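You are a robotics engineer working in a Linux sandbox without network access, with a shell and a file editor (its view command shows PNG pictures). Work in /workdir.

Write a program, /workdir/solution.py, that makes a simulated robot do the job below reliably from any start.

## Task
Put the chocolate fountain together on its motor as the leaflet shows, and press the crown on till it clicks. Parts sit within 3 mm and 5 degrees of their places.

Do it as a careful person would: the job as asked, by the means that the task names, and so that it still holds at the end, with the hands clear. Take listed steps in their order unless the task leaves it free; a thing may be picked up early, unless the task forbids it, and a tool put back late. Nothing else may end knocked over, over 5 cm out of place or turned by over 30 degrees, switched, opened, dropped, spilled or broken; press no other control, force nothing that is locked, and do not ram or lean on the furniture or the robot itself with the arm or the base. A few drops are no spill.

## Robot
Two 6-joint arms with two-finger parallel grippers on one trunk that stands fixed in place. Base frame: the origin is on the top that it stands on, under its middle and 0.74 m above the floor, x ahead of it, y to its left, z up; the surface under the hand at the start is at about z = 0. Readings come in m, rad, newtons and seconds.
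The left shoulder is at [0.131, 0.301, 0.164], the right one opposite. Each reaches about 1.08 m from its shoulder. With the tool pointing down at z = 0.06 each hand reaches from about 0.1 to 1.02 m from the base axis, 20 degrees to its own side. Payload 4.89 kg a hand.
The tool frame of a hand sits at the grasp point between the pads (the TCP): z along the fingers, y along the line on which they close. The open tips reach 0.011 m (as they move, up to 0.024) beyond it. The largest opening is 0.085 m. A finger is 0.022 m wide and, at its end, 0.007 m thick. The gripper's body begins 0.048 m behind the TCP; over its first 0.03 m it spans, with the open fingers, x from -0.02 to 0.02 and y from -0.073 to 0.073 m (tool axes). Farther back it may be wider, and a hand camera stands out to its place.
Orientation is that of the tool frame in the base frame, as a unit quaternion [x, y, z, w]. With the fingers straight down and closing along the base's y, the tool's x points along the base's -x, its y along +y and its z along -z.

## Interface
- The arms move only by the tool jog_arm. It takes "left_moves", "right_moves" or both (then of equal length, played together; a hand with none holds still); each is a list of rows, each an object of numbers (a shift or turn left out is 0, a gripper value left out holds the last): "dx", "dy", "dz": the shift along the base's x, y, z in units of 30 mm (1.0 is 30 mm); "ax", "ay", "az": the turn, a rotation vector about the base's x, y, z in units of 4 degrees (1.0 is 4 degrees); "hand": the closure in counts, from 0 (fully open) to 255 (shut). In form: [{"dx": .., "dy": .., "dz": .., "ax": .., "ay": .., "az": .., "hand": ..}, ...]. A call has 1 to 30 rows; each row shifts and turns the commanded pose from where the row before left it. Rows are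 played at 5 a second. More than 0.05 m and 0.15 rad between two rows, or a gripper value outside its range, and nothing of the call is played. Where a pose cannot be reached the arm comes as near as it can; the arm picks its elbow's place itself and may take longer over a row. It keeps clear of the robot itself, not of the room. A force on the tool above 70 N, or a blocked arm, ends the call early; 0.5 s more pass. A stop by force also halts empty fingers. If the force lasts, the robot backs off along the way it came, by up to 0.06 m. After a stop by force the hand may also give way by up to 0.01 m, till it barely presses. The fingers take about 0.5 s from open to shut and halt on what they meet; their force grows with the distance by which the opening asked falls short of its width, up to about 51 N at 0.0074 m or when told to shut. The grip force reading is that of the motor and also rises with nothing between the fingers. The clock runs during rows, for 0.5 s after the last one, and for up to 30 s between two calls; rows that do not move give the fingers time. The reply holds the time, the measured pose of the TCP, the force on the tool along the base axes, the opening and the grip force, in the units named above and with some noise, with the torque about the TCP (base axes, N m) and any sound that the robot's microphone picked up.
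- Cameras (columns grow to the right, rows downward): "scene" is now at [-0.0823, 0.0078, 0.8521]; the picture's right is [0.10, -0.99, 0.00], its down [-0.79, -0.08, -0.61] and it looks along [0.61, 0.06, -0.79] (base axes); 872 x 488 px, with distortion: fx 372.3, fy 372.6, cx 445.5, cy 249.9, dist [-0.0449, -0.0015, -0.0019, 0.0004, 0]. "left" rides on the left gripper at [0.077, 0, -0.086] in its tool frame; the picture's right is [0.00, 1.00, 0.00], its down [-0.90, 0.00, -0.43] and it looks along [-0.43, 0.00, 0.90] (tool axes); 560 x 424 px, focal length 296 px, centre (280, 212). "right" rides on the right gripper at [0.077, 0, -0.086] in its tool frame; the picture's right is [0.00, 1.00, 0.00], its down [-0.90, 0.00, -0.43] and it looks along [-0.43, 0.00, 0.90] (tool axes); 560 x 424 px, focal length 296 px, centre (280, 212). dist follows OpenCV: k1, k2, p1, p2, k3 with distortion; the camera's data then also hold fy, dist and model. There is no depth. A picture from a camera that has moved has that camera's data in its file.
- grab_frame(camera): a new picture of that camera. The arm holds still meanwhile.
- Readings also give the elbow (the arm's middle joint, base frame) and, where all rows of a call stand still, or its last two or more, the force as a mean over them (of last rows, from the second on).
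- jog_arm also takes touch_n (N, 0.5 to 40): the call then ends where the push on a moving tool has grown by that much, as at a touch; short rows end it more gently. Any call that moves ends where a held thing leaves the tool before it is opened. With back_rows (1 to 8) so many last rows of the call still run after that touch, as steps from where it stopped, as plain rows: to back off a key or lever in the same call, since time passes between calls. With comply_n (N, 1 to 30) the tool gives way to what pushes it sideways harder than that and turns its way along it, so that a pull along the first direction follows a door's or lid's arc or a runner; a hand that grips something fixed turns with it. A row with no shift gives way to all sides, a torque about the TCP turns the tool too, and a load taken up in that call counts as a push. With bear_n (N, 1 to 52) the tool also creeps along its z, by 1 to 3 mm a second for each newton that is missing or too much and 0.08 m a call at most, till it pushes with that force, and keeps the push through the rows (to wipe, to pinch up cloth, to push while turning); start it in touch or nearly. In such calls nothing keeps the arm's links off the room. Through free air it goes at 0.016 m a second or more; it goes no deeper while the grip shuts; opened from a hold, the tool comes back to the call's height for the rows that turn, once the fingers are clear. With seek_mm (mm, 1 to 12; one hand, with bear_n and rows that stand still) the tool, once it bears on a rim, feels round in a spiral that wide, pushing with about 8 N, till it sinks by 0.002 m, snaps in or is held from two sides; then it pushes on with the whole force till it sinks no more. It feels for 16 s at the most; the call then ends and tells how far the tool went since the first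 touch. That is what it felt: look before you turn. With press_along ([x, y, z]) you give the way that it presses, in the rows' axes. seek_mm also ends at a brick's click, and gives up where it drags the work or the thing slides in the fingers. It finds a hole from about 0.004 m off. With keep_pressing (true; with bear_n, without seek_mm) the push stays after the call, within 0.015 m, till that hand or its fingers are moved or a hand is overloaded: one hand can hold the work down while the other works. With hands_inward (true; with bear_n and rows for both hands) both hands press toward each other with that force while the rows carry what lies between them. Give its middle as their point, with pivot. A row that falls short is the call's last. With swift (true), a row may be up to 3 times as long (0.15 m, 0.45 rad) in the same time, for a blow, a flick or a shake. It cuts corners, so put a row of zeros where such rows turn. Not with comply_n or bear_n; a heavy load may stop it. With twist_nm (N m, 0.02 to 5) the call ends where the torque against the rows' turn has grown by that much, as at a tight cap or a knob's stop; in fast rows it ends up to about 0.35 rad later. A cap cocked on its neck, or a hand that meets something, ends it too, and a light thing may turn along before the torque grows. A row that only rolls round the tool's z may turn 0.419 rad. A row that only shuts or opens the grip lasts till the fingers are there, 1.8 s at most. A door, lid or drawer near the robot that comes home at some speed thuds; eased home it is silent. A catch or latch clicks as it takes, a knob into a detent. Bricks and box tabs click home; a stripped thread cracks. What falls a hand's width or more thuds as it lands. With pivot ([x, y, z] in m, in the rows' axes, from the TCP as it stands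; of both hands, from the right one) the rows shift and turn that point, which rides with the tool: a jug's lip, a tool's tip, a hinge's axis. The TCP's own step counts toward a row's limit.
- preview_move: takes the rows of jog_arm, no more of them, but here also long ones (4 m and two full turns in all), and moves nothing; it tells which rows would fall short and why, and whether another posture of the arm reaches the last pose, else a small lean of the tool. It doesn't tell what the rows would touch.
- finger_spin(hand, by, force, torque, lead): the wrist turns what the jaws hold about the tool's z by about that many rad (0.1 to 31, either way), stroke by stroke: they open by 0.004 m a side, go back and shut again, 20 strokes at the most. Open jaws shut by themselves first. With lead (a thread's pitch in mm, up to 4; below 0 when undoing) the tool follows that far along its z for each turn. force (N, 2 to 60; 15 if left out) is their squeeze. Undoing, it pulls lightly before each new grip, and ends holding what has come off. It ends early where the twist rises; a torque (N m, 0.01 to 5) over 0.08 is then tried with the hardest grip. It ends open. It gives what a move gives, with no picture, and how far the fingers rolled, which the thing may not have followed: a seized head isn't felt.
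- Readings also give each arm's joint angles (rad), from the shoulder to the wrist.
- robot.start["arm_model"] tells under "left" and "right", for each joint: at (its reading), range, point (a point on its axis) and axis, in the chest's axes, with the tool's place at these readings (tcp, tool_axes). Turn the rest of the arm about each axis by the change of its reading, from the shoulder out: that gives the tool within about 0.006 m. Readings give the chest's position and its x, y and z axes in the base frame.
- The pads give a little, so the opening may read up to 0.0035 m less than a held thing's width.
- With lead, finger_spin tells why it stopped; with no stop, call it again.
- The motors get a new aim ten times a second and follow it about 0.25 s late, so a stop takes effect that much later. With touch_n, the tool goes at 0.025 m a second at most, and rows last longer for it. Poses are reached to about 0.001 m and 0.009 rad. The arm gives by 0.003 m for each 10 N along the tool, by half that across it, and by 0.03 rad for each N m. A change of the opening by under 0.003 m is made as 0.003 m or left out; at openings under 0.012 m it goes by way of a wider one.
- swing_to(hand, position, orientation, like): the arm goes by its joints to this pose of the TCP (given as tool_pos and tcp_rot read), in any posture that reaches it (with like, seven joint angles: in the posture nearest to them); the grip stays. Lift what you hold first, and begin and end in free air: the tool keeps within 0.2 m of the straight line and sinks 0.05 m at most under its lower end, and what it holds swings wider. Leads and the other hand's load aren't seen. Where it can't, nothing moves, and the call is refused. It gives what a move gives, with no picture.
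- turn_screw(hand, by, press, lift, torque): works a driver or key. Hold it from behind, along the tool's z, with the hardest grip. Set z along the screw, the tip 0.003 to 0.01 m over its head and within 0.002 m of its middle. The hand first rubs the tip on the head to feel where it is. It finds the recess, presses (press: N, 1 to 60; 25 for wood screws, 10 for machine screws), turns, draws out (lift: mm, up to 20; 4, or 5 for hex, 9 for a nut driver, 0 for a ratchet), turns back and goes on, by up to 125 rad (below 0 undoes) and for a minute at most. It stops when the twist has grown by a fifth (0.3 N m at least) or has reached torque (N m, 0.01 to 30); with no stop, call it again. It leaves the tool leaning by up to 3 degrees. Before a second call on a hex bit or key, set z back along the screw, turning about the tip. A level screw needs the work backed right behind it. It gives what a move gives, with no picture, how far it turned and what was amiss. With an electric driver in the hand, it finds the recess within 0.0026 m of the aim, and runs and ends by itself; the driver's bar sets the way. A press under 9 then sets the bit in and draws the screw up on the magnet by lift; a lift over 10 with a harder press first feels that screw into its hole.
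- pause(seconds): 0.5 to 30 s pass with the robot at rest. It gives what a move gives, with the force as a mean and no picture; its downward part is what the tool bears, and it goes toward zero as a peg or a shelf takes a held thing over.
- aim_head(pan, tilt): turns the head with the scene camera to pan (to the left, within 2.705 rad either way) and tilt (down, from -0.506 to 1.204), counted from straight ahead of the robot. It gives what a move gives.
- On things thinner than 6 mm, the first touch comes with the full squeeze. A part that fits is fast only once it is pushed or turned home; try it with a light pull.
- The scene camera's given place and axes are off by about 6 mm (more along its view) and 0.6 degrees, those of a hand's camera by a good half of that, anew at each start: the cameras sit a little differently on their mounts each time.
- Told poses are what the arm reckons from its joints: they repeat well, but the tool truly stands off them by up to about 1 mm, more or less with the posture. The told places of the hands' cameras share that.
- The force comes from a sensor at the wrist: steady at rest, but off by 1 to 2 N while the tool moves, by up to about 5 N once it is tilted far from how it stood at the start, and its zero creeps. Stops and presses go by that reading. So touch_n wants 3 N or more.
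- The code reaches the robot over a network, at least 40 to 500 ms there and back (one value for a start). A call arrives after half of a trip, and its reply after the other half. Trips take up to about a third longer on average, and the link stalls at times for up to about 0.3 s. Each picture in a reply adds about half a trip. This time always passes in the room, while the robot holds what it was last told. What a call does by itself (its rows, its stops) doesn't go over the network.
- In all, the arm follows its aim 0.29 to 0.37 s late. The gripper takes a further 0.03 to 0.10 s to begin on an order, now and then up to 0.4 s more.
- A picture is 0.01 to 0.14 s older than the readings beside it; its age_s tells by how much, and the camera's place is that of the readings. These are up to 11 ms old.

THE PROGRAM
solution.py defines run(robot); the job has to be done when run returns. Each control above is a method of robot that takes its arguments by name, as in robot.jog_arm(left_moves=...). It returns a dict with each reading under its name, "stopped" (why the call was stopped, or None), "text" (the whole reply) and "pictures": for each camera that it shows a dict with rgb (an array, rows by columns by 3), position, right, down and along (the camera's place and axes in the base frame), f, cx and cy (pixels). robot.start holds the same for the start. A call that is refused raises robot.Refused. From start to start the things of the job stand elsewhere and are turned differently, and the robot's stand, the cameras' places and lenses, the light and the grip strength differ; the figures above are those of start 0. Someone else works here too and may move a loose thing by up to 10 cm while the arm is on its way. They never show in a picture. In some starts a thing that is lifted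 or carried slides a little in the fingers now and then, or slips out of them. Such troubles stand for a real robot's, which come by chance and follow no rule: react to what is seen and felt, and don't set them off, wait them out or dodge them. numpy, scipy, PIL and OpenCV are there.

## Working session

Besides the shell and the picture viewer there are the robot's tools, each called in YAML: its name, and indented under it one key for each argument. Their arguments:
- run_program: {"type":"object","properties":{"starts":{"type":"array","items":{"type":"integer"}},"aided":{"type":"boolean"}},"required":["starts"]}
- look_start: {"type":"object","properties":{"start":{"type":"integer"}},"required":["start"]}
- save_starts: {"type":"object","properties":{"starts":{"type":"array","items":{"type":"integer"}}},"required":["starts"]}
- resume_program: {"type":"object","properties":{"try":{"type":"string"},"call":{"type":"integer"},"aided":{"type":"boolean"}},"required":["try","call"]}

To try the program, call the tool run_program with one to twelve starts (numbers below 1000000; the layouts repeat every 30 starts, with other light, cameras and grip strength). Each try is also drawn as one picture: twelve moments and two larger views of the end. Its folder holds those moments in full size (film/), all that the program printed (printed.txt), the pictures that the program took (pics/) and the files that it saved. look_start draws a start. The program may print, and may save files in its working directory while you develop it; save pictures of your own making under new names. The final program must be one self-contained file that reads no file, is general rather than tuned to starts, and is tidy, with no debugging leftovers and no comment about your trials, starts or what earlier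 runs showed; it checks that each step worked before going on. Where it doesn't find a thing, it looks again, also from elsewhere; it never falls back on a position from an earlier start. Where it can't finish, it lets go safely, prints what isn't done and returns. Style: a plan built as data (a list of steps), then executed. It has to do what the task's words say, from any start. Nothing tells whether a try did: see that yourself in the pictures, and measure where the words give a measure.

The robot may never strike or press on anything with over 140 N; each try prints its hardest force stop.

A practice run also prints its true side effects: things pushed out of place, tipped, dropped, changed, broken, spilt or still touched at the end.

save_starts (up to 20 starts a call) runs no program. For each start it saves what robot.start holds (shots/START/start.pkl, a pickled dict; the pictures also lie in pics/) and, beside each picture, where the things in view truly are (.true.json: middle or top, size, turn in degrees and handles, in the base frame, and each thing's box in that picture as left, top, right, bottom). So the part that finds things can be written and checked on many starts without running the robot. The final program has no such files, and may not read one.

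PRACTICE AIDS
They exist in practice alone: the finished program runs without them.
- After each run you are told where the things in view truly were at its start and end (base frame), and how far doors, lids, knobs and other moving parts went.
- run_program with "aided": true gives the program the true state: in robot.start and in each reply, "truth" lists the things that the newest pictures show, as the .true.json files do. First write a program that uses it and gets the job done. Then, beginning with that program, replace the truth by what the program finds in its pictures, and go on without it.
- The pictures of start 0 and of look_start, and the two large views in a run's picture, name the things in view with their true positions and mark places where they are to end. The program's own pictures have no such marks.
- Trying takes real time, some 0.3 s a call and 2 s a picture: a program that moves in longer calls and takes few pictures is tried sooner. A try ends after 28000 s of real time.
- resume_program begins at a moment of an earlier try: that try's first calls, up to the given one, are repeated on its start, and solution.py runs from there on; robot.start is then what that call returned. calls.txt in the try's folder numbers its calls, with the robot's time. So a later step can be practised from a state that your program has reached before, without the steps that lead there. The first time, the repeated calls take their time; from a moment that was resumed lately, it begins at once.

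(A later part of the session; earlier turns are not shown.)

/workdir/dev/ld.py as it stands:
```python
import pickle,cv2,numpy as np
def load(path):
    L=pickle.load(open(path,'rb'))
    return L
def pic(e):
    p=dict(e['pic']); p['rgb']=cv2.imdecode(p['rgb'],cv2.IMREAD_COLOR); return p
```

```bash
cd /workdir && cat src/3_sight.py src/4_cell.py
```

```text
# ---------------------------------------------------------------------------------------------
# Sight

CAMERAS = ("left", "right", "scene")
DIRECTIONS = 8
REACHES = (4, 3, 2, 1.4, 1, 0.8)  # how many pixels off an edge is looked for, from round to round
WOBBLE = [0.4 * MM] * 3 + [0.001] * 3  # how far a camera may be off anew in each picture


class View:
    """A picture, with its camera and whatever of the robot stood in its way."""

    def __init__(self, cell, camera, picture):
        self.cell, self.camera = cell, camera
        self.told_origin = np.array(picture["position"])
        self.told_axes = Rotation.from_matrix(np.stack([picture[k] for k in ("right", "down", "along")], 1)).as_matrix()
        self.focal = np.array([picture["f"], picture.get("fy", picture["f"])])
        self.centre = np.array([picture["cx"], picture["cy"]]) - 0.5
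        self.distortion = picture.get("dist", np.zeros(5))
        self.wobble = np.zeros(6)
        image = cv2.GaussianBlur(np.sqrt(np.float32(picture["rgb"]) + 12), (0, 0), 0.6)
        self.size = np.array(image.shape[1::-1])
        self.slopes = [cv2.Sobel(image, cv2.CV_32F, 1 - i, i, scale=1 / 8) for i in (0, 1)]
        self.grain = 0.1 + 1.5 * np.percentile(np.linalg.norm(self.slopes[0], axis=2), 25)
        self.hand, self.balls, self.maps = None, [], {}
        for arm in cell.arms:
            _, centres, radii = arm.balls(arm.pose)
            if arm.side == camera:
                self.hand = arm.position, arm.axes, arm.width
                centres, radii = centres[INNER_BALLS], radii[INNER_BALLS]
            self.balls.append((centres, radii))

    def place(self):
        """The camera's origin and axes, corrected for its mount and for this picture's own error."""
        error = self.cell.mounts[self.camera] + self.wobble
        return self.told_origin + self.told_axes @ error[:3], self.told_axes @ turn(error[3:])

    def project(self, points):
        origin, axes = self.place()
        local = (points - origin) @ axes
        flat = (local[..., :2] / local[..., 2:].clip(0.01)).clip(-1.6, 1.6)
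        if self.hand is None:
            (k1, k2, p1, p2, k3), x, y = self.distortion, flat[..., 0], flat[..., 1]
            square = x * x + y * y
            scale = 1 + square * (k1 + square * (k2 + square * k3)) + 2 * (p1 * y + p2 * x)
            flat = np.stack([x * scale + p2 * square, y * scale + p1 * square], -1)
        return self.centre + self.focal * flat

    def rates(self, points):
        """How fast the points move in the picture as they shift along x, y and z."""
        return (self.project(points + 0.1 * MM * np.eye(3)[:, None]) - self.project(points)) / (0.1 * MM)

    def shows(self, points, others=()):
        """Which points lie in the picture, with neither the robot nor one of the others before them."""
        eye, pixels = self.place()[0], self.project(points)
        seen = ((pixels > 3) & (pixels < self.size - 4)).all(-1)
        for centres, radii in self.balls:
            seen[seen] = ~behind_balls(points[seen], eye, centres, radii + 0.003)
        if self.hand is not None:
            position, axes, width = self.hand
            y, tip, local = width / 2, finger_tip(width), (points - position) @ axes
            local[:, 1] = np.abs(local[:, 1])
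            for high, low in (((0.0125, y + 0.01, tip + 0.001), (-0.0125, y - 0.001, -0.06)),
                              ((0.021, y + 0.028, tip - 0.027), (-0.021, y - 0.001, -0.06)),
                              ((0.022, 0.075, -0.046), (-0.022, -0.01, -0.09))):
                seen &= ~behind_block(local, CAMERA, np.vstack([np.eye(3), -np.eye(3)]), np.append(high, np.negative(low)))
        for other in others:
            middle, reach = other.point(other.height / 2)[None], np.hypot(other.radius, other.height / 2)
            near = seen & behind_balls(points, eye, middle, reach, -reach)
            if near.any():
                seen[near] = ~other.hides(points[near], eye)
        return seen

    def outline(self, thing, others=(), spacing=3):
        """A thing's visible edge points, some pixels apart, and the edges' normals in the picture."""
        eye = self.place()[0]
        distance = np.linalg.norm(thing.point(thing.height / 2) - eye)
        points, tangents = thing.edges(eye, spacing * distance / self.focal[0])
        seen = self.shows(points, [other for other in others if other.name != thing.name])
        points, tangents = points[seen], tangents[seen]
        along = self.project(points + 0.1 * MM * tangents) - self.project(points)
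        return points, unit(along[:, ::-1] * [1, -1])

    def strength(self, slope_x, slope_y, normal):
        """How clearly, from 0 to 1, colour slopes make an edge with this normal."""
        across = np.linalg.norm(slope_x * normal[0] + slope_y * normal[1], axis=-1)
        along = np.linalg.norm(slope_x * normal[1] - slope_y * normal[0], axis=-1)
        clear = (across - 1.5 * along).clip(0)
        return clear / (clear + self.grain), across

    def nearest_edges(self, points, normals, reach):
        """How far, in pixels along its normal, the best edge near each point lies, and how clear it is."""
        steps = np.arange(-2 * reach - 1, 2 * reach + 1.1, 0.5)
        grid = np.float32(self.project(points)[:, None] + steps[:, None] * normals[:, None])
        slopes = (cv2.remap(slope, grid, None, cv2.INTER_CUBIC) for slope in self.slopes)
        clear, across = self.strength(*slopes, normals.T[..., None, None])
        before, here, after = across[:, :-2], across[:, 1:-1], across[:, 2:]
        offsets = steps[1:-1] + (0.25 * (after - before) / (2 * here - before - after).clip(1e-6)).clip(-0.5, 0.5)
        merit = clear[:, 1:-1] * (here >= before) * (here > after) * np.exp(-0.5 * (offsets / reach) ** 2)
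        best = np.arange(len(points)), merit.argmax(1)
        return offsets[best], merit[best]

    def match(self, thing, others):
        """How clearly each of a thing's edge points shows where it is believed to be."""
        points, normals = self.outline(thing, others)
        return self.nearest_edges(points, normals, 0.8)[1] if len(points) else np.zeros(0)

    def edge_maps(self, blur):
        """For each direction, how much clearer an edge is close to each pixel than round about."""
        if blur not in self.maps:
            maps = []
            for angle in np.arange(DIRECTIONS) * np.pi / DIRECTIONS:
                clear = self.strength(*self.slopes, np.float32([np.cos(angle), np.sin(angle)]))[0]
                close, about = (cv2.GaussianBlur(clear, (0, 0), spread) for spread in (blur, 6 * blur))
                maps.append(np.pad((close - 0.6 * about)[1:-1, 1:-1], 1))
            self.maps[blur] = np.array(maps)
        return self.maps[blur]

    def sweep(self, thing, others, shifts, spacing=4):
        """The evidence for the thing at each of these small shifts, and the weight that it carries."""
        points, normals = self.outline(thing, others, spacing)
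        if len(points) < 8:
            return np.zeros(len(shifts)), 0
        chosen = np.linspace(0, len(points) - 1, min(len(points), 120)).astype(int)
        direction = np.round(np.arctan2(normals[chosen, 1], normals[chosen, 0]) / np.pi * DIRECTIONS).astype(int)
        pixels, rates = self.project(points[chosen]), self.rates(points[chosen])
        column, row = (np.int32(shifts @ rates[..., i] + pixels[:, i] + 0.5).clip(0, self.size[i] - 1) for i in (0, 1))
        return self.edge_maps(thing.blur)[direction % DIRECTIONS, row, column].mean(1), len(points)


def fit(cell, views, things, least, reaches=REACHES):
    """Shift and turn the things until their edges lie on those in the views; tells how well they do.

    The cell keeps one covariance for all things and camera mounts, so each picture also sharpens what
    is known of the cameras. If the match is not above the least one asked for, all is left as it was.
    """
    known, others = len(cell.doubt), cell.things()
    places, mounts, wobbles = [(t.foot, t.axes) for t in others], dict(cell.mounts), [v.wobble for v in views]
    prior = np.diag(np.append(np.zeros(known), np.tile(WOBBLE, len(views)) ** -2.0))
    prior[:known, :known] = np.linalg.inv(cell.doubt)

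    def apply(change):
        for thing, (foot, axes) in zip(others, places):
            own = change[cell.slot(thing.name)]
            thing.foot, thing.axes = foot + own[:3], turn(own[3:]) @ axes
        cell.mounts = {camera: mount + change[cell.slot(camera)] for camera, mount in mounts.items()}
        for view, wobble, own in zip(views, wobbles, change[known:].reshape(-1, 6)):
            view.wobble = wobble + own

    moved = np.zeros(len(prior))
    for reach in reaches:
        normal, pull = prior.copy(), -prior @ moved
        for number, view in enumerate(views):
            eye, axes = view.place()
            for thing in things:
                points, normals = view.outline(thing, others)
                if len(points) < 8:
                    continue
                offsets, merit = view.nearest_edges(points, normals, reach)
                weights = (merit / (0.3 + 0.2 * reach)) ** 2 * min(1, 40 / len(points))
                rate = dot(view.rates(points), normals).T
                camera = -np.hstack([rate @ axes, np.cross(points - eye, rate) @ axes])
                jacobian = np.hstack([rate, np.cross(points - thing.foot, rate), camera, camera])
                slots = np.concatenate([cell.slot(thing.name), cell.slot(view.camera), known + 6 * number + np.arange(6)])
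                normal[np.ix_(slots, slots)] += jacobian.T @ (weights[:, None] * jacobian)
                pull[slots] += jacobian.T @ (weights * offsets)
        moved += np.linalg.solve(normal, pull)
        apply(moved)
    match = cell.match(things, views)[0]
    if match > least:
        cell.doubt = np.linalg.inv(normal)[:known, :known]
    else:
        apply(0 * moved)
    return match


# ---------------------------------------------------------------------------------------------
# What is known of the table, and how it is kept up to date

TABLE = np.array([(0.02, -0.66), (0.86, 0.66)])  # the corners of the area that is searched
SURE = 0.45  # the match above which a thing counts as found
STILL_THERE = 0.33  # the match above which it counts as seen where it was expected
STANDING = [0.01, 0.01, 0.2 * MM, 0.001, 0.001, 0.001]  # spreads of a place: x, y, z and the turns about them
LYING = [0.01, 0.01, 0.5 * MM, 0.005, 0.005, 0.1]
ANYHOW = [0.004, 0.004, 0.003, 0.05, 0.05, 0.05]
SEATED = [0.7 * MM, 0.7 * MM, 0.3 * MM, 0.002, 0.002, 0.002]
NUDGED = [0.2 * MM, 0.2 * MM, 0.05 * MM, 0.0003, 0.0003, 0.0003]
HAND_MOUNT = [0.003, 0.003, 0.005] + [0.005] * 3
HEAD_MOUNT = [0.006, 0.006, 0.012] + [0.01] * 3
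HELD = [1 * MM, 0.2 * MM, 0.5 * MM, 0.005, 0.02, 0.005]  # across the pads, between them, along the part
SLID = [4 * MM, 0.3 * MM, 4 * MM, 0.005, 0.08, 0.005]


def grid(reach, step, first=(1, 0, 0), second=(0, 1, 0)):
    """Shifts that fill a square, spanned by two directions."""
    a, b = np.meshgrid(*[np.arange(-round(reach / step), round(reach / step) + 1) * step] * 2, indexing="ij")
    return a.reshape(-1, 1) * first + b.reshape(-1, 1) * second


def lying(part, support, step=0.012):
    """The ways (axes, height of the foot, spreads) in which a part can lie on its side, its ends a step apart."""
    rests = []
    for start, end in zip(part.hull, np.roll(part.hull, -1, 0)):
        outward, upward = unit((end - start)[::-1] * [1, -1])
        beyond = ((0, part.balance) - (start + end) / 2) @ (-upward, outward)
        if outward > 0.5 and abs(beyond) < np.linalg.norm(end - start) / 2 + 0.003:
            rests += [(turn(heading * UP) @ turn([0, np.arccos(-upward), 0]), support + start @ (outward, upward), LYING)
                      for heading in np.arange(0, 2 * np.pi, step / max(part.height, 0.06))]
    return rests


class Cell:
    """The robot's state and the believed places of all things, with their uncertainty."""

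    def __init__(self, robot):
        self.robot, self.state, self.sounds = robot, robot.start, []
        self.arms = [Arm(self, side) for side in SIDES]
        self.parts = {name: (Auger if name == "auger" else Part)(name) for name in OUTLINES}
        self.leaflet = Leaflet("leaflet")
        self.stack, self.finished = [self.parts["motor"]], False
        self.names = [*CAMERAS, "leaflet", *self.parts]
        self.mounts = {camera: np.zeros(6) for camera in CAMERAS}
        self.doubt = np.diag(np.concatenate([HAND_MOUNT, HAND_MOUNT, HEAD_MOUNT] + [STANDING] * (len(self.parts) + 1)) ** 2)

    def things(self):
        return [thing for thing in (self.leaflet, *self.parts.values()) if thing.foot is not None]

    def homes(self):
        """Where on the board the parts stood when they were first seen."""
        return np.array([part.first_foot for part in self.parts.values() if part.first_foot is not None] or [0.5 * np.eye(3)[0]])

    def named(self, name):
        return self.parts.get(name, self.leaflet)

    def rough(self):
        """Whether too few things are known yet to tell how the cameras sit."""
        return len(self.things()) < 2

    def lose(self, thing):
        thing.last_place, thing.foot = (thing.foot, thing.axes), None
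        if thing in self.stack:
            del self.stack[max(self.stack.index(thing), 1):]

    def note(self, reply):
        if "left_tool_pos" in reply:
            self.state = reply
        if reply.get("heard"):
            self.sounds.append(str(reply["heard"]))
        for arm in self.arms:
            arm.carry_load()
        return reply

    def view(self, camera):
        return View(self, camera, self.note(self.robot.grab_frame(camera=camera))["pictures"][camera])

    def slot(self, name):
        return 6 * self.names.index(name) + np.arange(6)

    def unsettle(self, thing, spreads, axes=np.eye(3), pivot=None):
        """Start the doubt about a thing's place afresh: spreads along some axes, turning about a pivot."""
        slot, frame = self.slot(thing.name), np.kron(np.eye(2), axes)
        if pivot is not None:
            frame[:3, 3:] = np.cross(axes.T, thing.foot - pivot).T
        self.doubt[slot] = self.doubt[:, slot] = 0
        self.doubt[np.ix_(slot, slot)] = frame * np.square(spreads) @ frame.T
        if isinstance(thing, Auger):
            self.doubt[np.ix_(slot[3:], slot[3:])] += 0.1 * np.outer(thing.axis, thing.axis)

    def match(self, things, views):
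        """How well things show at their believed places, and by how many points."""
        merits = np.concatenate([view.match(thing, self.things()) for view in views for thing in things])
        return merits.sum() / (len(merits) + 10), len(merits)

    def evidence(self, things, views, shifts, slack=0):
        """The evidence of all views for things at each shift; on a grid they may disagree by some steps."""
        total, weight = np.zeros(len(shifts)), 60
        for view in views:
            for thing in things:
                scores, count = view.sweep(thing, self.things(), shifts)
                if slack:
                    side, spread = round(len(shifts) ** 0.5), 1 + 2 * slack * (3 if view.hand is None else 1)
                    scores = cv2.dilate(np.float32(scores).reshape(side, side), np.ones((spread, spread))).ravel()
                total, weight = total + count * scores, weight + count
        return total / weight

    def snap(self, thing, views, guesses, shifts):
        """Put the thing at the best of the guesses (foot, axes), each tried at all the shifts."""
        scores = np.array([self.evidence([thing.at(*guess)], views, shifts) for guess in guesses])
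        guess, shift = np.unravel_index((scores - 0.5 * np.linalg.norm(shifts, axis=1)).argmax(), scores.shape)
        thing.foot, thing.axes = guesses[guess][0] + shifts[shift], guesses[guess][1]

    def spun(self, thing):
        """Guesses for a thing at its place, turned about its own axis where that makes a difference."""
        return [(thing.foot, thing.axes @ turn(spin * DEG * UP)) for spin in thing.spins]

    def scan(self, thing, views, rests, area):
        """The most likely guesses (foot, axes, spreads) for a thing that rests somewhere in the area."""
        tile = 0.07 if len(rests) < 3 else 0.14
        shifts, found = grid(tile / 2 + 0.004, 0.003), []
        for x in np.arange(area[0, 0] + tile / 2, area[1, 0] + tile / 2, tile):
            for y in np.arange(area[0, 1] + tile / 2, area[1, 1] + tile / 2, tile):
                middles = shifts + (x, y, 0.03)
                free = np.all([other.gap(middles) > 0.004 for other in self.things()], 0)
                useful = [view for view in views if view.shows(middles[::37]).any()]
                best = []
                for axes, height, spreads in rests if useful else ():
                    foot = np.array([x, y, height]) - thing.height / 2 * axes[:, 2] * [1, 1, 0]
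                    scores = self.evidence([thing.at(foot, axes)], useful, shifts, self.rough()) * free
                    best.append((scores.max(), foot + shifts[scores.argmax()], axes, spreads))
                found += sorted(best, key=lambda guess: -guess[0])[:3]
        return [guess[1:] for guess in sorted(found, key=lambda guess: -guess[0])[:6]]

    def choose(self, thing, views, guesses, least):
        """Fit the thing from each guess and keep the best, if it is good enough; tells whether it was."""
        tried, reaches = [], (6, 5) * self.rough() + REACHES
        for thing.foot, thing.axes, spreads in guesses:
            self.snap(thing, views, self.spun(thing), grid(0.009 if spreads[0] > MM else 0, 1.5 * MM))
            self.unsettle(thing, spreads)
            if self.match([thing], views)[1] > 80:
                match = fit(self, views, [thing], 1, reaches) + 0.03 * (spreads is not ANYHOW)
                tried.append((match, thing.foot, thing.axes, spreads))
        match, thing.foot, thing.axes, spreads = max(tried, key=lambda trial: trial[0], default=(0, None, None, None))
        if match > least:
            self.unsettle(thing, spreads)
            fit(self, views, [thing], 0, reaches)
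            thing.first_foot = thing.foot if thing.first_foot is None else thing.first_foot
        else:
            thing.foot = None
        return match > least

    def refit(self, views):
        """Fit the cameras and all things anew and together, so that no early mistake stays."""
        slots = np.arange(6 * len(CAMERAS))
        self.doubt[slots, slots] += np.square(HAND_MOUNT * 2 + HEAD_MOUNT)
        slots = np.array([self.slot(thing.name)[:2] for thing in self.things()])
        self.doubt[slots, slots] += 0.005 ** 2
        fit(self, views, self.things(), 0, (5, 4) + REACHES)

    def realign(self, things, views, reach):
        """Shift things that stand together to where they show clearly better; tells whether they do so anywhere."""
        feet, shifts = [thing.foot for thing in things], grid(0.012, MM)
        best, shift = 1.25 * self.evidence(things, views, grid(MM, MM)).max(), np.zeros(3)
        for middle in grid(reach, 0.024):
            for thing, foot in zip(things, feet):
                thing.foot = foot + middle
            scores = self.evidence(things, views, shifts)
            if scores.max() > best:
                best, shift = scores.max(), middle + shifts[scores.argmax()]
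        for thing, foot in zip(things, feet):
            thing.foot = foot + shift
        return shift.any()

    def confirm(self, things, views, drift=1.5 * MM, reach=0.024):
        """Bring the places of things that stand together up to date; if they aren't there, they are lost."""
        match, count = self.match(things, views)
        if count < 40:
            return
        if match < 0.55 and count > 150 and self.realign(things, views, reach):
            drift = 3 * MM
        slots = np.array([self.slot(thing.name) for thing in things])
        for common, spread in zip(slots.T, (drift, drift, drift / 5)):
            self.doubt[np.ix_(common, common)] += spread ** 2
        self.doubt[slots, slots] += np.square(NUDGED)
        if fit(self, views, things, STILL_THERE) <= STILL_THERE:
            for thing in things:
                self.lose(thing)
            raise Trouble(f"the {things[0].name} is not where it was")

    def survey(self, views):
        """Give up the places of the loose things that the views do not show where they should."""
        for thing in self.things():
            if thing not in self.stack and all(arm.load is not thing for arm in self.arms):
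                match, count = self.match([thing], views)
                if count > 70 and match < 0.2:
                    self.lose(thing)

    def confirm_load(self, arm, view):
        """See how the part lies in the fingers, where it may have slid or swung; tells whether it shows."""
        part, closing = arm.load, arm.axes[:, 1]
        pivot = arm.position + arm.axes[:, 2] * (finger_tip(arm.width) - PAD)
        across = unit(np.cross(closing, part.axis))
        frame = np.column_stack([across, closing, np.cross(across, closing)])
        swings = [turn(angle * DEG * closing) for angle in range(-42, 43, 3)]
        guesses = [(pivot + swing @ (part.foot - pivot), swing @ part.axes) for swing in swings]
        tried = []
        for spreads, bonus in ((HELD, 0.04), (SLID, 0)):
            if spreads is SLID:
                self.snap(part, [view], guesses, grid(0.018, MM, frame[:, 0], frame[:, 2]))
                self.snap(part, [view], self.spun(part), np.zeros((1, 3)))
            self.unsettle(part, spreads, frame, pivot)
            tried.append((fit(self, [view], [part], 1) + bonus, part.foot, part.axes, spreads))
        _, part.foot, part.axes, spreads = max(tried, key=lambda trial: trial[0])
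        self.unsettle(part, spreads, frame, pivot)
        seen = fit(self, [view], [part], STILL_THERE) > STILL_THERE
        if seen:
            arm.attach(part, arm.hold.width)
        arm.carry_load()
        return seen
```

```bash
cd /workdir && cat src/5_handling.py src/6_job.py
```

```text
# ---------------------------------------------------------------------------------------------
# Taking parts and setting them down

TOO_TIGHT = -0.006


@dataclass
class Access:
    """The poses from all round in which an arm could hold a part at some place, and the room at each."""
    arm: Arm
    hold: Hold
    poses: np.ndarray
    room: np.ndarray

    @property
    def rolls(self):
        return self.arm.balls(self.poses)[0][:, 5]

    def handiest(self):
        """The roomy pose that takes the least turning of the wrist from now."""
        turning = np.abs(self.rolls - self.arm.balls(self.arm.pose)[0][5])
        return self.poses[(self.room.clip(None, 0.025) - 0.002 * turning).argmax()]


def holds(places, pitches, depth=PAD / MM):
    """Holds at some (height, width) on a part, with the hand at some pitches and the part this deep in the fingers."""
    return [Hold((finger_tip(width * MM) - depth * MM) * UP - height * MM * axes[2], axes.T, width * MM)
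            for height, width in places for axes in (pitched(0, pitch * DEG) for pitch in pitches)]


def rim_holds(name):
    """Holds that pinch the thin wall of a tier at its rim, with the camera on either side."""
    rim, inner = np.insert(np.array(OUTLINES[name][1:3]) * MM, 0, 0, axis=1)
    along = unit(inner - rim)
    tools = [np.column_stack([across, np.cross(along, across), along]) for across in np.outer([1, -1], [1, 0, 0])]
    return [Hold(finger_tip(0) * UP - (rim + 0.013 * along - [0, 0, MM]) @ tool, tool.T, 3 * MM) for tool in tools]


def surroundings(cell, part):
    """The parts that one stands in or on, and how far up it is clear of them."""
    skin = part.skin(part.foot, part.axes)
    close = [other for other in cell.parts.values() if other.name != part.name and other.gap(skin).min() < 0.003]
    if any(other in cell.stack for other in close):
        close += cell.stack
    return close, max([0.03] + [other.span()[1] + 0.02 - part.span()[0] for other in close])


def access(arm, hold, part):
    """How a part, at its real place or an imagined one, can be got at with this hold."""
    close, lift = surroundings(arm.cell, part)
    poses = hold.poses(part.foot, part.axes)
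    way = [backed_off(poses, distance) for distance in (-0.003, 0.04, 0.08)]
    way += [backed_off(shifted(poses, lift * UP), distance) for distance in (0, 0.07)]
    touching = [part, arm.cell.parts[part.name], *close]
    room = arm.room(np.array(way), hold.width + 0.02, touching=touching, alone=True)
    for snag in arm.snags:
        apart = np.linalg.norm(np.array(way)[..., :3] - snag[:3], axis=-1)
        apart += 0.07 * np.linalg.norm(pose_axes(poses) - pose_axes(snag), axis=(1, 2))
        room = np.minimum(room, 0.15 * apart - 0.005)
    return Access(arm, hold, poses, room.min(0))


def accesses(cell, grips, part):
    return [access(arm, hold, part) for hold in grips for arm in cell.arms]


def best_transfer(takes, puts):
    """Of ways to take a part and to put it, listed alike and the better first: (room, access, take, put)."""
    options = []
    for rank, (take, put) in enumerate(zip(takes, puts)):
        take_room, take_rolls = take.room[:, None], take.rolls[:, None]
        room = np.minimum(take_room, put.room)
        merit = (take_room.clip(None, 0.025) + put.room.clip(None, 0.025) + 3 * room.clip(None, 0.008)
                 - 0.002 * np.abs(take_rolls - put.rolls) - 0.001 * np.abs(take_rolls) - 0.03 * (rank // 2) / max(len(takes), 10)
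                 + 0.01 * take.poses[:, 1].mean() * take.arm.outward)
        i, j = np.unravel_index(merit.argmax(), merit.shape)
        options.append((merit[i, j], room[i, j], take, take.poses[i], put.poses[j]))
    return max(options, key=lambda option: option[0])[1:]


def grasp(arm, hold, part, pose):
    """Go up to a part, looking on the way, take it and lift it."""
    cell = arm.cell
    arm.travel(backed_off(pose, 0.08), pose)
    for distance in (0.035, 0, 0):
        cell.confirm([part], [cell.view(arm.side)])
        goal = backed_off(hold.nearest(part.foot, part.axis, pose), distance)
        if arm.slide(goal, 0.005, touch_n=4) and np.linalg.norm(arm.position - goal[:3]) > 0.003:
            cell.lose(part)
            raise Trouble(f"the fingers met something on their way to the {part.name}")
    arm.jog([{"hand": 255}, {}])
    if abs(arm.width - hold.width + 0.001) > 0.005:
        arm.open_to(hold.width + 0.025)
        cell.lose(part)
        raise Trouble(f"the fingers did not close on the {part.name} as planned")
    lift, closing = surroundings(cell, part)[1], arm.axes[:, 1]
    part.foot = part.foot + closing * ((arm.position - hold.nearest(part.foot, part.axis, arm.pose)[:3]) @ closing)
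    arm.attach(part, arm.width)
    arm.slide(shifted(arm.pose, lift * UP), 0.01)


def spare_places(cell, part):
    """A part imagined at free places on the board: pairs of how it is let go and how it comes to rest."""
    others, homes = [thing for thing in cell.things() if thing is not part], cell.homes()
    spots = np.vstack([homes + share * (homes.mean(0) - homes) for share in (0.15, 0.35, 0.6)]) * [1, 1, 0]
    free = np.min([other.gap(spots + 0.03 * UP) for other in others], 0).clip(None, 0.16)
    upright, places = (np.eye(3), BOARD), []
    if part.name.endswith("tier"):
        leaning = [(turn(heading * UP) @ turn([0, tilt, 0]), BOARD + part.radius * np.sin(tilt))
                   for heading in HEADINGS[::3] for tilt in (50 * DEG, 63 * DEG)]
        pairs = [(rest, upright) for rest in [upright] + leaning]
    else:
        pairs = [(rest[:2], rest[:2]) for rest in lying(part, BOARD, 0.5 * max(part.height, 0.06))]
        if isinstance(part, Auger):
            places.append([part.at(cell.parts["stand"].point(4 * MM), np.eye(3))] * 2)
        else:
            pairs.append((upright, upright))
    if part.axis[2] < -0.8 and part.height < 0.05:
        pairs.append([(DOWN, BOARD + part.height)] * 2)
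    for _ in range(3):
        spot = spots[(free - 0.1 * np.linalg.norm(spots - part.foot, axis=1)).argmax()]
        free[np.linalg.norm(spots - spot, axis=1) < 0.1] = -1
        for pair in pairs:
            pair = [part.at(spot + height * UP - part.height / 2 * axes[:, 2] * [1, 1, 0], axes) for axes, height in pair]
            if min(other.gap(part.skin(twin.foot, twin.axes)).min() for other in others for twin in pair) > 0.02:
                places.append(pair)
    return places


def set_down(arm, place):
    """Set the held part down as imagined. Just how it comes to rest has to be seen afterwards."""
    cell, part = arm.cell, arm.load
    pose = access(arm, arm.hold, place).handiest()
    arm.travel(shifted(pose, surroundings(cell, place)[1] * UP), pose)
    cell.confirm_load(arm, cell.view(arm.side))
    for lift, step in ((0.02, 0.005), (-0.012, 0.0015)):
        if arm.slide(arm.hold.nearest(place.foot + lift * UP, place.axis, pose), step, touch_n=4):
            break
    arm.let_go()
    cell.lose(part)


# ---------------------------------------------------------------------------------------------
# The steps. Each tells whether it is done, and is run until it is or its tries are used up.

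@dataclass(eq=False)
class Find:
    """Find the things whose places are not known, with more and more effort."""
    names: tuple
    tries: int = 2

    def __str__(self):
        return "find all things"

    def missing(self, cell):
        return [cell.named(name) for name in self.names if cell.named(name).foot is None]

    def done(self, cell):
        return not self.missing(cell)

    def run(self, cell):
        views = []
        for effort in range(4):
            missing = self.missing(cell)
            if missing[0].last_place and effort < 3:
                views = self.look_about(cell, missing[0].last_place[0], effort)
                self.seek_together(cell, [thing for thing in missing if thing.last_place], views)
                cell.survey(views)
            else:
                views = views[-7:] + (self.look_far(cell, effort) if effort else self.look_round(cell))
            while any([self.seek(cell, thing, views, effort) for thing in self.missing(cell)]):
                pass
            if self.done(cell):
                return
        raise Trouble("not found: " + ", ".join(thing.name for thing in self.missing(cell)))

    def look_round(self, cell):
        """Pictures from where the cameras are, with the hands turning on the spot."""
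        views = [cell.view(camera) for camera in CAMERAS]
        for arm in cell.arms:
            for pose in arm.pose + np.outer([110 * DEG, -110 * DEG], np.eye(6)[3]):
                if arm.room(pose) > 0:
                    arm.follow([arm.pose, pose], 0.03)
                    views.append(cell.view(arm.side))
        return views

    def look_far(self, cell, effort):
        """Pictures of the whole table from other places; the arms go there only if the leaflet is known."""
        views = []
        for arm in cell.arms:
            if not arm.load and cell.leaflet.foot is not None:
                for x, y in ((0.55, 0.35), (0.5, 0.05), (0.25, 0.2)):
                    views.append(arm.look_at(np.array([x, arm.outward * y, 0]), 0.45, arm.outward * effort * 100 * DEG))
                arm.make_way([make_pose(np.array([0.5, 0, 0.3]), DOWN)])
        for pan in (0.2 + 0.15 * effort, -0.2 - 0.15 * effort, 0):
            cell.note(cell.robot.aim_head(pan=pan, tilt=1.0))
            views.append(cell.view("scene"))
        return [view for view in views if view]

    def look_about(self, cell, point, effort):
        """Pictures from several sides of the place where something was last seen."""
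        target, views = point * [1, 1, 0] + 0.03 * UP, []
        if cell.leaflet.foot is not None:
            arm = max((arm for arm in cell.arms if not arm.load), key=lambda arm: arm.outward * point[1])
            for heading in (0, 110, -110):
                views.append(arm.look_at(target, 0.32 + 0.08 * effort, (heading + 55 * effort) * DEG))
            arm.make_way([make_pose(target + 0.2 * UP, DOWN)])
        return [view for view in views if view] + [cell.view("scene")]

    def seek_together(self, cell, things, views):
        """Look for a stack that was moved as a whole."""
        if len(things) > 1:
            for thing in things:
                thing.foot, thing.axes = thing.last_place
            with suppress(Trouble):
                cell.confirm(things, views, reach=0.12)

    def seek(self, cell, thing, views, effort):
        """Look for a thing in the views; tells whether it was found."""
        for guesses, least in self.guesses(cell, thing, views, effort):
            if cell.choose(thing, views, guesses, least):
                if not thing.last_place and not cell.rough():
                    cell.refit(views)
                return True
        return False

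    def guesses(self, cell, thing, views, effort):
        """Sets of guesses at a thing's place, each with the match that it takes to accept one."""
        area, guesses = TABLE, []
        if thing is cell.leaflet:
            rests = [(turn(heading * DEG * UP), 0.0, LYING) for heading in range(0, 360, 5)]
            heads = [view for view in views if view.camera == "scene"]
            yield cell.scan(thing, heads[-3:], rests, area * [0.7, 0.85]), 0.65 - 0.05 * effort
            return
        if isinstance(thing, Auger) and cell.parts["stand"].foot is not None:
            yield [(cell.parts["stand"].point(4 * MM), np.eye(3), SEATED)], STILL_THERE
        if thing.last_place:
            guesses.append((*thing.last_place, ANYHOW))
            area = thing.last_place[0][:2] + np.array([[-0.14], [0.14]]) * (1 + effort) if effort < 3 else TABLE
        if step := fit_step(thing):
            guesses += step.guesses(cell)
        for support in (BOARD, 0)[:1 + effort]:
            guesses += cell.scan(thing, views, [(np.eye(3), support, STANDING)], area)
            if thing.last_place or effort > 1:
                guesses += cell.scan(thing, views, [(DOWN, support + thing.height, STANDING)], area)[:3]
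                guesses += cell.scan(thing, views, lying(thing, support), area)
        yield guesses, SURE - 0.02 * effort - 0.05 * isinstance(thing, Auger)


@dataclass(eq=False)
class Fit:
    """Put a part on its base. Lengths are given in mm and angles in degrees."""
    name: str
    base: str
    seat: float  # the height of the part's foot over that of the base
    gate: float  # how far over its seat the part enters the close fit
    grips: list  # holds for seating the part, the best first
    spare_grips: list  # holds that are good only for moving it out of an awkward place
    tries: int = 10

    def __str__(self):
        return f"put the {self.name} on the {self.base}"

    def place(self, cell, lift=0.0):
        """The part, imagined on its seat or straight over it."""
        entry = cell.parts[self.base].point((self.seat + self.gate) * MM)
        return cell.parts[self.name].at(entry + (lift - self.gate * MM) * UP, np.eye(3))

    def guesses(self, cell):
        """Where on its base the part could have come to rest."""
        if cell.parts[self.base].foot is None:
            return []
        return [(self.place(cell, lift).foot, np.eye(3), spreads) for lift, spreads in
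                [(0, SEATED)] + [(lift, ANYHOW) for lift in np.linspace(0, self.gate + 4, 5) * MM]]

    def seated(self, cell):
        part = cell.parts[self.name]
        return np.linalg.norm(part.foot - self.place(cell).foot) < 2.8 * MM and part.axis[2] > np.cos(4 * DEG)

    def done(self, cell):
        return cell.parts[self.name] in cell.stack

    def run(self, cell):
        for arm in cell.arms:
            if arm.load and arm.load.name != self.name and not self.seated(cell):
                return fit_step(arm.load).set_aside(arm)
        arm = next((arm for arm in cell.arms if arm.load is cell.parts[self.name]), None)
        if arm or not self.seated(cell):
            arm = arm or self.take(cell)
            if not (arm.load and self.put(arm)):
                return None
        if not self.seated(cell):
            raise Trouble(f"the {self.name} does not sit in its place")
        cell.stack.append(cell.parts[self.name])
        for arm in cell.arms:
            arm.snags.clear()

    def take(self, cell):
        """Take the part for seating it or, if it lies wrongly for that, set it down in a better way."""
        part, seat = cell.parts[self.name], self.place(cell)
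        takes = accesses(cell, self.grips, part)
        room, way, take, put = best_transfer(takes, accesses(cell, self.grips, seat))
        turning = False
        if room < 0:
            takes = accesses(cell, self.spare_grips, part) + takes
            other = best_transfer(takes, takes)
            if turning := other[0] > max(room + 0.004, TOO_TIGHT):
                room, way, take, put = other
        if room < TOO_TIGHT:
            raise Trouble(f"the {self.name} cannot be got at")
        arm, over = way.arm, shifted(put, surroundings(cell, seat)[1] * UP)
        arm.open_to(way.hold.width + 0.025)
        if not turning:
            arm.travel(backed_off(over, 0.07), take, put)
            cell.confirm(cell.stack[:], [cell.view(arm.side)])
        grasp(arm, way.hold, part, take)
        if turning:
            self.set_aside(arm)
        return arm

    def set_aside(self, arm):
        """Set the held part down on the board, so that it can be taken well from there."""
        cell, options = arm.cell, []
        seats = accesses(cell, self.grips, self.place(cell))
        for place, rest in spare_places(cell, arm.load):
            room = min(access(arm, arm.hold, place).room.max(), 0.008)
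            if room > TOO_TIGHT:
                onward = np.clip(best_transfer(accesses(cell, self.grips, rest), seats)[0], -0.015, 0.008)
                options.append((room + onward + 0.004 * place.axis[2] + 0.002 * place.axis @ arm.load.axis, place))
        if not options:
            raise Trouble(f"there is no place to set the {self.name} down")
        set_down(arm, max(options, key=lambda option: option[0])[1])

    def put(self, arm):
        """Seat the held part and let go, or else set it aside; tells whether it was seated."""
        cell, part = arm.cell, arm.load
        way, rise = access(arm, arm.hold, self.place(cell)), surroundings(cell, self.place(cell))[1]
        if way.room.max() > TOO_TIGHT:
            pose = way.handiest()
            arm.travel(shifted(pose, rise * UP), pose)
            if self.lower(arm, pose):
                arm.let_go()
                part.foot, part.axes = self.place(cell).foot, turn_between(part.axis, UP) @ part.axes
                cell.unsettle(part, SEATED)
                views = [cell.view(arm.side), cell.view("scene")]
                cell.confirm([*cell.stack, part], views)
                cell.confirm([part], views[:1], drift=0)
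                cell.survey(views)
                return True
            arm.slide(shifted(arm.pose, (self.place(cell, rise).foot - part.foot) * UP), 0.008)
        print(f"The {self.name} does not go down to its seat as it is held; it is set aside and taken anew.")
        self.set_aside(arm)
        return False

    def lower(self, arm, pose):
        """Bring the part down by sight and touch, feeling about where it catches; tells whether it sits."""
        cell, part = arm.cell, arm.load
        ready, views = (self.gate + 6) * MM, [cell.view(arm.side), cell.view("scene")]
        cell.confirm([cell.leaflet], views[1:])

        def height():
            return (part.foot - self.place(cell).foot)[2]

        def descend(*stages):
            return any(arm.slide(shifted(arm.pose, (lift - height()) * UP), step, touch_n=4) for lift, step in stages)

        for offset in OFFSETS:
            if not cell.confirm_load(arm, views[0]):
                return False
            cell.confirm(cell.stack[:], views, drift=0.5 * MM)
            arm.slide(arm.hold.nearest(self.place(cell, height()).foot + offset, UP, pose), 0.004, touch_n=6)
            for _ in range(4):
                miss = (self.place(cell).foot + offset - part.foot) * [1, 1, 0]
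                if np.linalg.norm(miss) < 0.35 * MM or arm.slide(shifted(arm.pose, miss), touch_n=6):
                    break
            if height() > ready + 0.004:
                touched = descend((ready, 0.005))
            else:
                touched = descend((ready - 0.012, 0.001), (0.005, 0.004), (-0.005, 0.0012))
            if touched and height() < 2.5 * MM:
                return True
            if touched or height() < 0:
                arm.slide(shifted(arm.pose, max(ready - height(), 0.005) * UP), 0.008)
            views = [cell.view(arm.side)]
        return False


@dataclass(eq=False)
class Press:
    """Press on a part's rim with both finger tips, this many mm apart, until it clicks."""
    name: str
    width: float
    most_force: float
    tries: int = 4

    def __str__(self):
        return f"press the {self.name} on till it clicks"

    def done(self, cell):
        return any("snap" in sound or "click" in sound for sound in cell.sounds)

    def run(self, cell):
        part = cell.parts[self.name]
        hold, = holds([(part.height / MM, self.width)], [0], depth=0)
        way = max((access(arm, hold, part) for arm in cell.arms),
                  key=lambda way: min(way.room.max(), 0.01) - 0.02 * np.linalg.norm(way.arm.position - part.foot))
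        arm, pose = way.arm, way.handiest()
        arm.travel(backed_off(pose, 0.04))
        cell.confirm(cell.stack[:], [cell.view(arm.side)])
        arm.open_to(hold.width)
        pose = hold.nearest(part.foot, UP, pose)
        for _ in range(2):
            arm.slide(backed_off(pose, 0.008))
        resting, depth = arm.reading("force")[2], 0
        touched = arm.slide(backed_off(pose, -0.005), 0.0015, touch_n=4)
        while touched and not self.done(cell) and abs(arm.reading("force")[2] - resting) < self.most_force and depth < 0.035:
            arm.jog([{"dz": -0.04}] * 2)
            depth += 0.0024
        arm.jog([{"dz": depth / 0.03 / 4}] * 4)
        arm.slide(backed_off(pose, 0.05))
        if not self.done(cell):
            raise Trouble(f"the {self.name} did not click")


@dataclass(eq=False)
class Leave:
    """Look the whole stack over and take the hands away."""
    tries: int = 4

    def __str__(self):
        return "look the fountain over and take the hands clear"

    def done(self, cell):
        return cell.finished

    def run(self, cell):
        middle = cell.stack[0].point(0.16)
        arm = min(cell.arms, key=lambda arm: np.linalg.norm(arm.position - middle))
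        view = arm.look_at(middle, 0.28, arm.pose[3], -20 * DEG)
        for arm in cell.arms:
            arm.make_way([make_pose(middle + 0.15 * UP, DOWN)])
        views = [view or cell.view(arm.side), cell.view("scene")]
        cell.confirm(cell.stack[:], views)
        cell.confirm(cell.stack[-1:], views, drift=0)
        cell.finished = True


OFFSETS = [np.zeros(3)] * 4 + [around(radius * MM, 0, angle * DEG) for radius, first in ((1, 0), (2, 45))
                               for angle in range(first, 360, 90)]
CROSSWISE = (90, -90, 65, -65, 115, -115)  # pitches of the hand for a part that lies

PLAN = [
    Find(("motor", "basin", "stand", "large tier", "medium tier", "small tier", "tower", "crown", "auger", "leaflet")),
    Fit("basin", "motor", seat=56, gate=12, grips=holds([(26, 54)], (0, -15, 15)), spare_grips=[]),
    Fit("tower", "basin", seat=14, gate=22, grips=holds([(132, 28)], (-25, -15, 0, -40, -52)),
        spare_grips=holds([(132, 28), (69, 38), (20, 43)], CROSSWISE)),
    Fit("auger", "tower", seat=0, gate=150, grips=holds([(165, 12)], (-30, -45, 30, 45)) + holds([(160, 12)], [-45], 0),
        spare_grips=holds([(160, 12), (85, 18), (28, 18)], CROSSWISE, 4)),
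    Fit("large tier", "tower", seat=37, gate=30, grips=holds([(38, 48)], [60]),
        spare_grips=holds([(34, 48)], (0, 30, -30)) + rim_holds("large tier")),
    Fit("medium tier", "tower", seat=67, gate=30, grips=holds([(38, 43)], [60]),
        spare_grips=holds([(34, 43)], (0, 30, -30)) + rim_holds("medium tier")),
    Fit("small tier", "tower", seat=95, gate=37, grips=holds([(38, 38)], [60]),
        spare_grips=holds([(34, 38)], (0, 30, -30)) + rim_holds("small tier")),
    Fit("crown", "tower", seat=139, gate=12, grips=holds([(22, 48)], (0, 20, -20, 45, -45, 65)),
        spare_grips=holds([(8, 38)], (130, -130, 160, -160), 2) + holds([(22, 48)], CROSSWISE)),
    Press("crown", width=38, most_force=55),
    Leave(),
]


def fit_step(part):
    return next((step for step in PLAN if isinstance(step, Fit) and step.name == part.name), None)


def recover(cell):
    """After trouble, get the hands up and clear; what is still held stays in the fingers."""
    for arm in cell.arms:
        if arm.dropped():
            cell.lose(arm.load)
            arm.let_go()
        elif not arm.load and arm.position[2] < 0.3:
            arm.retreat(-0.07 * arm.axes[:, 2])
        if arm.position[2] < 0.29:
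            arm.retreat(min(0.3 - arm.position[2], 0.2) * UP)


def run(robot):
    cell, failed = Cell(robot), []
    while (step := next((step for step in PLAN if not step.done(cell)), None)) and failed.count(step) < step.tries:
        try:
            step.run(cell)
        except (Trouble, robot.Refused) as trouble:
            print(f"Trouble in the step '{step}': {trouble}")
            with suppress(Trouble, robot.Refused):
                recover(cell)
        failed += [] if step.done(cell) else [step]
    if step is None:
        print("The fountain is together and its crown has clicked.")
        return
    print("Not done:", "; ".join(str(step) for step in PLAN if not step.done(cell)))
    with suppress(Trouble, robot.Refused):
        for arm in cell.arms:
            if arm.load:
                fit_step(arm.load).set_aside(arm)
        recover(cell)
```

```bash
cd /workdir && cat dev/trace.py dev/show.py dev/sum.py dev/vc.py dev/slips.py; ls runs; ls runs/017* | head -40
```

```text
# ======== development trace (never part of the final program) ========
import pickle, time, builtins, traceback
np.set_printoptions(precision=1, suppress=True, linewidth=200)
TN={'motor':'fountain motor','basin':'fountain basin','tower':'fountain tower','auger':'fountain auger','large tier':'large fountain tier','medium tier':'medium fountain tier','small tier':'small fountain tier','crown':'fountain crown','stand':'auger stand','leaflet':'fountain leaflet'}
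DEV=dict(T={},log=[],cell=None,tag='',fits=[])
def P(*a): builtins.print(f"{DEV['cell'].state['time_s']:5.0f}",*a,file=open('trace.txt','a'))
_note,_view,_fit,_run=Cell.note,Cell.view,fit,run
def note(self,rep):
    DEV['cell']=self; r=_note(self,rep)
    if rep.get('heard'): P('  heard',rep['heard'])
    if rep.get('stopped') and 'as was asked' not in rep['stopped']: P('  STOP',rep['stopped'][:100])
    for t in rep.get('truth') or []:
        o=DEV['T'].get(t['name']); DEV['T'][t['name']]=t
        if o and np.linalg.norm(np.array(o['centre'])-t['centre'])>.006 and not any(a.load and TN[a.load.name]==t['name'] for a in self.arms) and DEV.get('last')!=t['name']: P('  MOVED',t['name'],o['centre'],t['centre'],t['tilt'])
    for a in self.arms:
        if a.load: DEV['last']=TN[a.load.name]
    return r
def view(self,camera):
    rep=self.note(self.robot.grab_frame(camera=camera)); p=dict(rep['pictures'][camera]); v=View(self,camera,p); p['rgb']=cv2.imencode('.png',p['rgb'])[1]; v.number=len(DEV['log'])
    DEV['log'].append(dict(tag=DEV['tag'],cam=camera,pic=p,state={k:x for k,x in self.state.items() if k not in('pictures','text','truth')},T=dict(DEV['T']),
        places={t.name:(t.foot,t.axes) for t in self.things()},mounts=dict(self.mounts),doubt=self.doubt.copy(),stack=[t.name for t in self.stack],load=[a.load and (a.load.name,a.hold.foot,a.hold.axes,a.hold.width) for a in self.arms]))
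    return v
def err(t):
    T=DEV['T'].get(TN[t.name])
    if T is None: return '?'
    return f"{(t.point(t.height/2)-T['centre'])*1e3} tilt {np.degrees(np.arccos(np.clip(t.axis[2],-1,1))):.1f}/{T['tilt']}"
def fit(cell,views,things,least,reaches=REACHES):
    before=things[-1].foot; m=_fit(cell,views,things,least,reaches)
    if least<1:
        t=things[min(2,len(things)-1)]
        P(f"  fit v{views[0].number} {t.name}{'+' if len(things)>1 else ''} {m:.2f}/{cell.match(things,views)[1]} err {err(t)}",' '.join(f'{x:.2f}' for x in sorted(DEV['fits'])[::-1][:4])); DEV['fits']=[]
    else: DEV['fits'].append(m)
    return m
def traced(cls):
    f=cls.run
    def g(self,cell):
        DEV['cell']=cell; DEV['tag']=str(self); P('==',self,f'cpu {time.process_time():.0f}'); return f(self,cell)
    cls.run=g
for c_ in (Find,Fit,Press,Leave): traced(c_)
_grasp,_set_down=grasp,set_down
def grasp(arm,hold,part,pose):
    P('  grasp',arm.side,part.name,pose[3:]/DEG,'axis',part.axis*100); return _grasp(arm,hold,part,pose)
def set_down(arm,place):
    P('  set_down',arm.side,place.foot*1e3,'axis',place.axis*100); return _set_down(arm,place)
_slide=Arm.slide
def slide(self,goal,step=0.015,**o):
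    r=_slide(self,goal,step,**o)
    if r:
        st=[s for s in PLAN if isinstance(s,Fit) and self.load and s.name==self.load.name]
        P('  touch',(self.load.foot-st[0].place(self.cell).foot)*1e3 if st else (self.position-goal[:3])*1e3,self.reading('force'))
    return r
Arm.slide=slide
Cell.note,Cell.view=note,view
def print(*a): P('!!',*a)
def run(robot):
    try: _run(robot)
    except Exception: P('!! CRASH',traceback.format_exc())
    finally:
        pickle.dump(DEV['log'],open('log.pkl','wb')); P('END',f'cpu {time.process_time():.0f}',len(DEV['log']),'pictures')
"""show.py run n1 n2 ... : pictures of a traced run with the believed outlines"""
from vc import *
def restore(e):
    c=DC(); c.state=e['state']; c.mounts=dict(e['mounts']); c.doubt=e['doubt'].copy()
    for n,(f,a) in e['places'].items(): c.all[n].foot,c.all[n].axes=f,a
    c.stack=[c.all[n] for n in e['stack']]
    for a,l in zip(c.arms,e['load']):
        if l: a.load,a.hold=c.all[l[0]],Hold(*l[1:])
    return c
if __name__=='__main__':
    L=load(glob.glob(f'/workdir/runs/{sys.argv[1]}/log.pkl')[0]); ims=[]; K=float(sys.argv[2])
    for n in sys.argv[3:]:
        e=L[int(n.rstrip('r'))]; c=restore(e); im=pic(e)['rgb']
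        if not n.endswith('r'): im=draw(c.view(e),im,c.things(),2)
        ims.append(cv2.resize(im,(int(im.shape[1]*424*K/im.shape[0]),int(424*K)),interpolation=cv2.INTER_AREA))
    rows=[[]]
    for im in ims:
        if sum(i.shape[1] for i in rows[-1])+im.shape[1]>1700: rows.append([])
        rows[-1].append(im)
    rows=[np.hstack(r) for r in rows]; W=max(r.shape[1] for r in rows)
    cv2.imwrite('/tmp/a.png',np.vstack([np.pad(r,((0,0),(0,W-r.shape[1]),(0,0))) for r in rows])[...,::-1])
import sys,glob,re
for d in sorted(glob.glob(f'/workdir/runs/{sys.argv[1]}_*')):
    try: L=open(d+'/trace.txt').read().splitlines()
    except FileNotFoundError: print(d,'no trace'); continue
    fits=[(float(re.search(r' (\d\.\d\d)/',l)[1]),l) for l in L if '  fit v' in l]
    lo=sorted(fits)[:2]
    print(d.split('/')[-1],L[-1].strip(),'touches',sum('touch' in l for l in L),'low:',[' '.join(l.split('err')[0].split()[2:]) for m,l in lo])
    for l in L:
        if ('!!' in l and 'is together' not in l) or 'MOVED' in l or ('heard' in l and 'snap' not in l) or ('STOP' in l and 'held thing' not in l) or not re.match(r' *\d+ ',l): print('     ',l[:150])
import sys,glob,time,os; sys.path[:0]=['/workdir','/workdir/dev']
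from ld import *
exec(''.join(open(f'/workdir/src/{f}').read() for f in sorted(os.listdir('/workdir/src')) if f.endswith('.py')))
np.set_printoptions(precision=2,suppress=True,linewidth=170)
TN={'motor':'fountain motor','basin':'fountain basin','tower':'fountain tower','auger':'fountain auger','large tier':'large fountain tier','medium tier':'medium fountain tier','small tier':'small fountain tier','crown':'fountain crown','stand':'auger stand','leaflet':'fountain leaflet'}
RUNS=sorted(glob.glob('/workdir/runs/01[12]_*/log.pkl'))
class Rb: pass
class DC(Cell):
    def __init__(s,start=None):
        r=Rb(); r.start=start; Cell.__init__(s,r); s.all=dict(s.parts,leaflet=s.leaflet)
    def view(s,e): s.state=e['state']; return View(s,e['cam'],pic(e))
    def truth(s,e,names=None):
        for n,t in s.all.items():
            if TN[n] in e['T'] and (names is None or n in names):
                T=e['T'][TN[n]]; t.foot=np.array(T['centre'])-UP*t.height/2; t.axes=turn(UP*(T['yaw']-90)*DEG)
                if n=='leaflet': t.foot[2]=0
def draw(v,rgb,things,K=2,others=None):
    im=cv2.resize(rgb,None,fx=K,fy=K,interpolation=cv2.INTER_CUBIC)
    for t in things:
        P,N=v.outline(t,things if others is None else others)
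        if not len(P): continue
        o,m=v.nearest_edges(P,N,0.8)
        for q,mm in zip(v.project(P),m): cv2.circle(im,tuple(np.int32((q+.5)*K*4)),3,(0,255,0) if mm>.3 else (255,0,0),-1,cv2.LINE_AA,2)
    return im
from show import *
import re
for d in sorted(sum((glob.glob(f'/workdir/runs/{a}_*') for a in sys.argv[1:]),[])):
    T=open(d+'/trace.txt').read().splitlines()
    if not any('slipped' in l or 'MOVED' in l for l in T): continue
    L=load(d+'/log.pkl')
    for i,l in enumerate(T):
        if 'MOVED' in l: print(d[-11:],l[:90])
        m=re.search(r'the ([a-z ]+?) slipped',l.split(':')[-1])
        if not m: continue
        t=float(l.split()[0]); name=m[1]; before=[e for e in L if e['state']['time_s']<t-.5][-1]; after=[e for e in L if e['state']['time_s']>t+.5]
        a=after[min(3,len(after)-1)]['T'][TN[name]]; b=before['T'][TN[name]]
        print(d[-11:],name,'t',t,'since last pic',round(t-before['state']['time_s']),[x.split('STOP')[1][11:30] for x in T[i-2:i] if 'STOP' in x],'thud' if any('thud' in x for x in T[i-2:i+2]) else '',b['centre'],'->',a['centre'],'tilt',a['tilt'])
002_start1
004_start0
005_start0
006_start0
007_start0
008_start0
009_start0
010_start0
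011_start1
011_start2
011_start3
011_start4
011_start5
011_start6
012_start20
012_start24
012_start26
012_start27
012_start7
012_start9
013_start0
014_start41
014_start42
014_start43
014_start44
014_start45
014_start46
014_start50
014_start54
014_start56
014_start57
015_start44
015_start46
015_start50
015_start54
016_start68
016_start70
016_start71
016_start72
016_start73
016_start75
016_start77
016_start78
016_start79
016_start81
016_start82
016_start83
017_start68
017_start79
017_start81
017_start88
017_start89
017_start91
017_start92
017_start93
017_start94
017_start95
runs/017_start68:
calls.txt
film
film.png
log.pkl
pics
printed.txt
solution.py
trace.txt

runs/017_start79:
calls.txt
film
film.png
log.pkl
pics
printed.txt
solution.py
trace.txt

runs/017_start81:
calls.txt
film
film.png
log.pkl
pics
printed.txt
solution.py
trace.txt

runs/017_start88:
calls.txt
film
film.png
log.pkl
pics
printed.txt
solution.py
trace.txt
```

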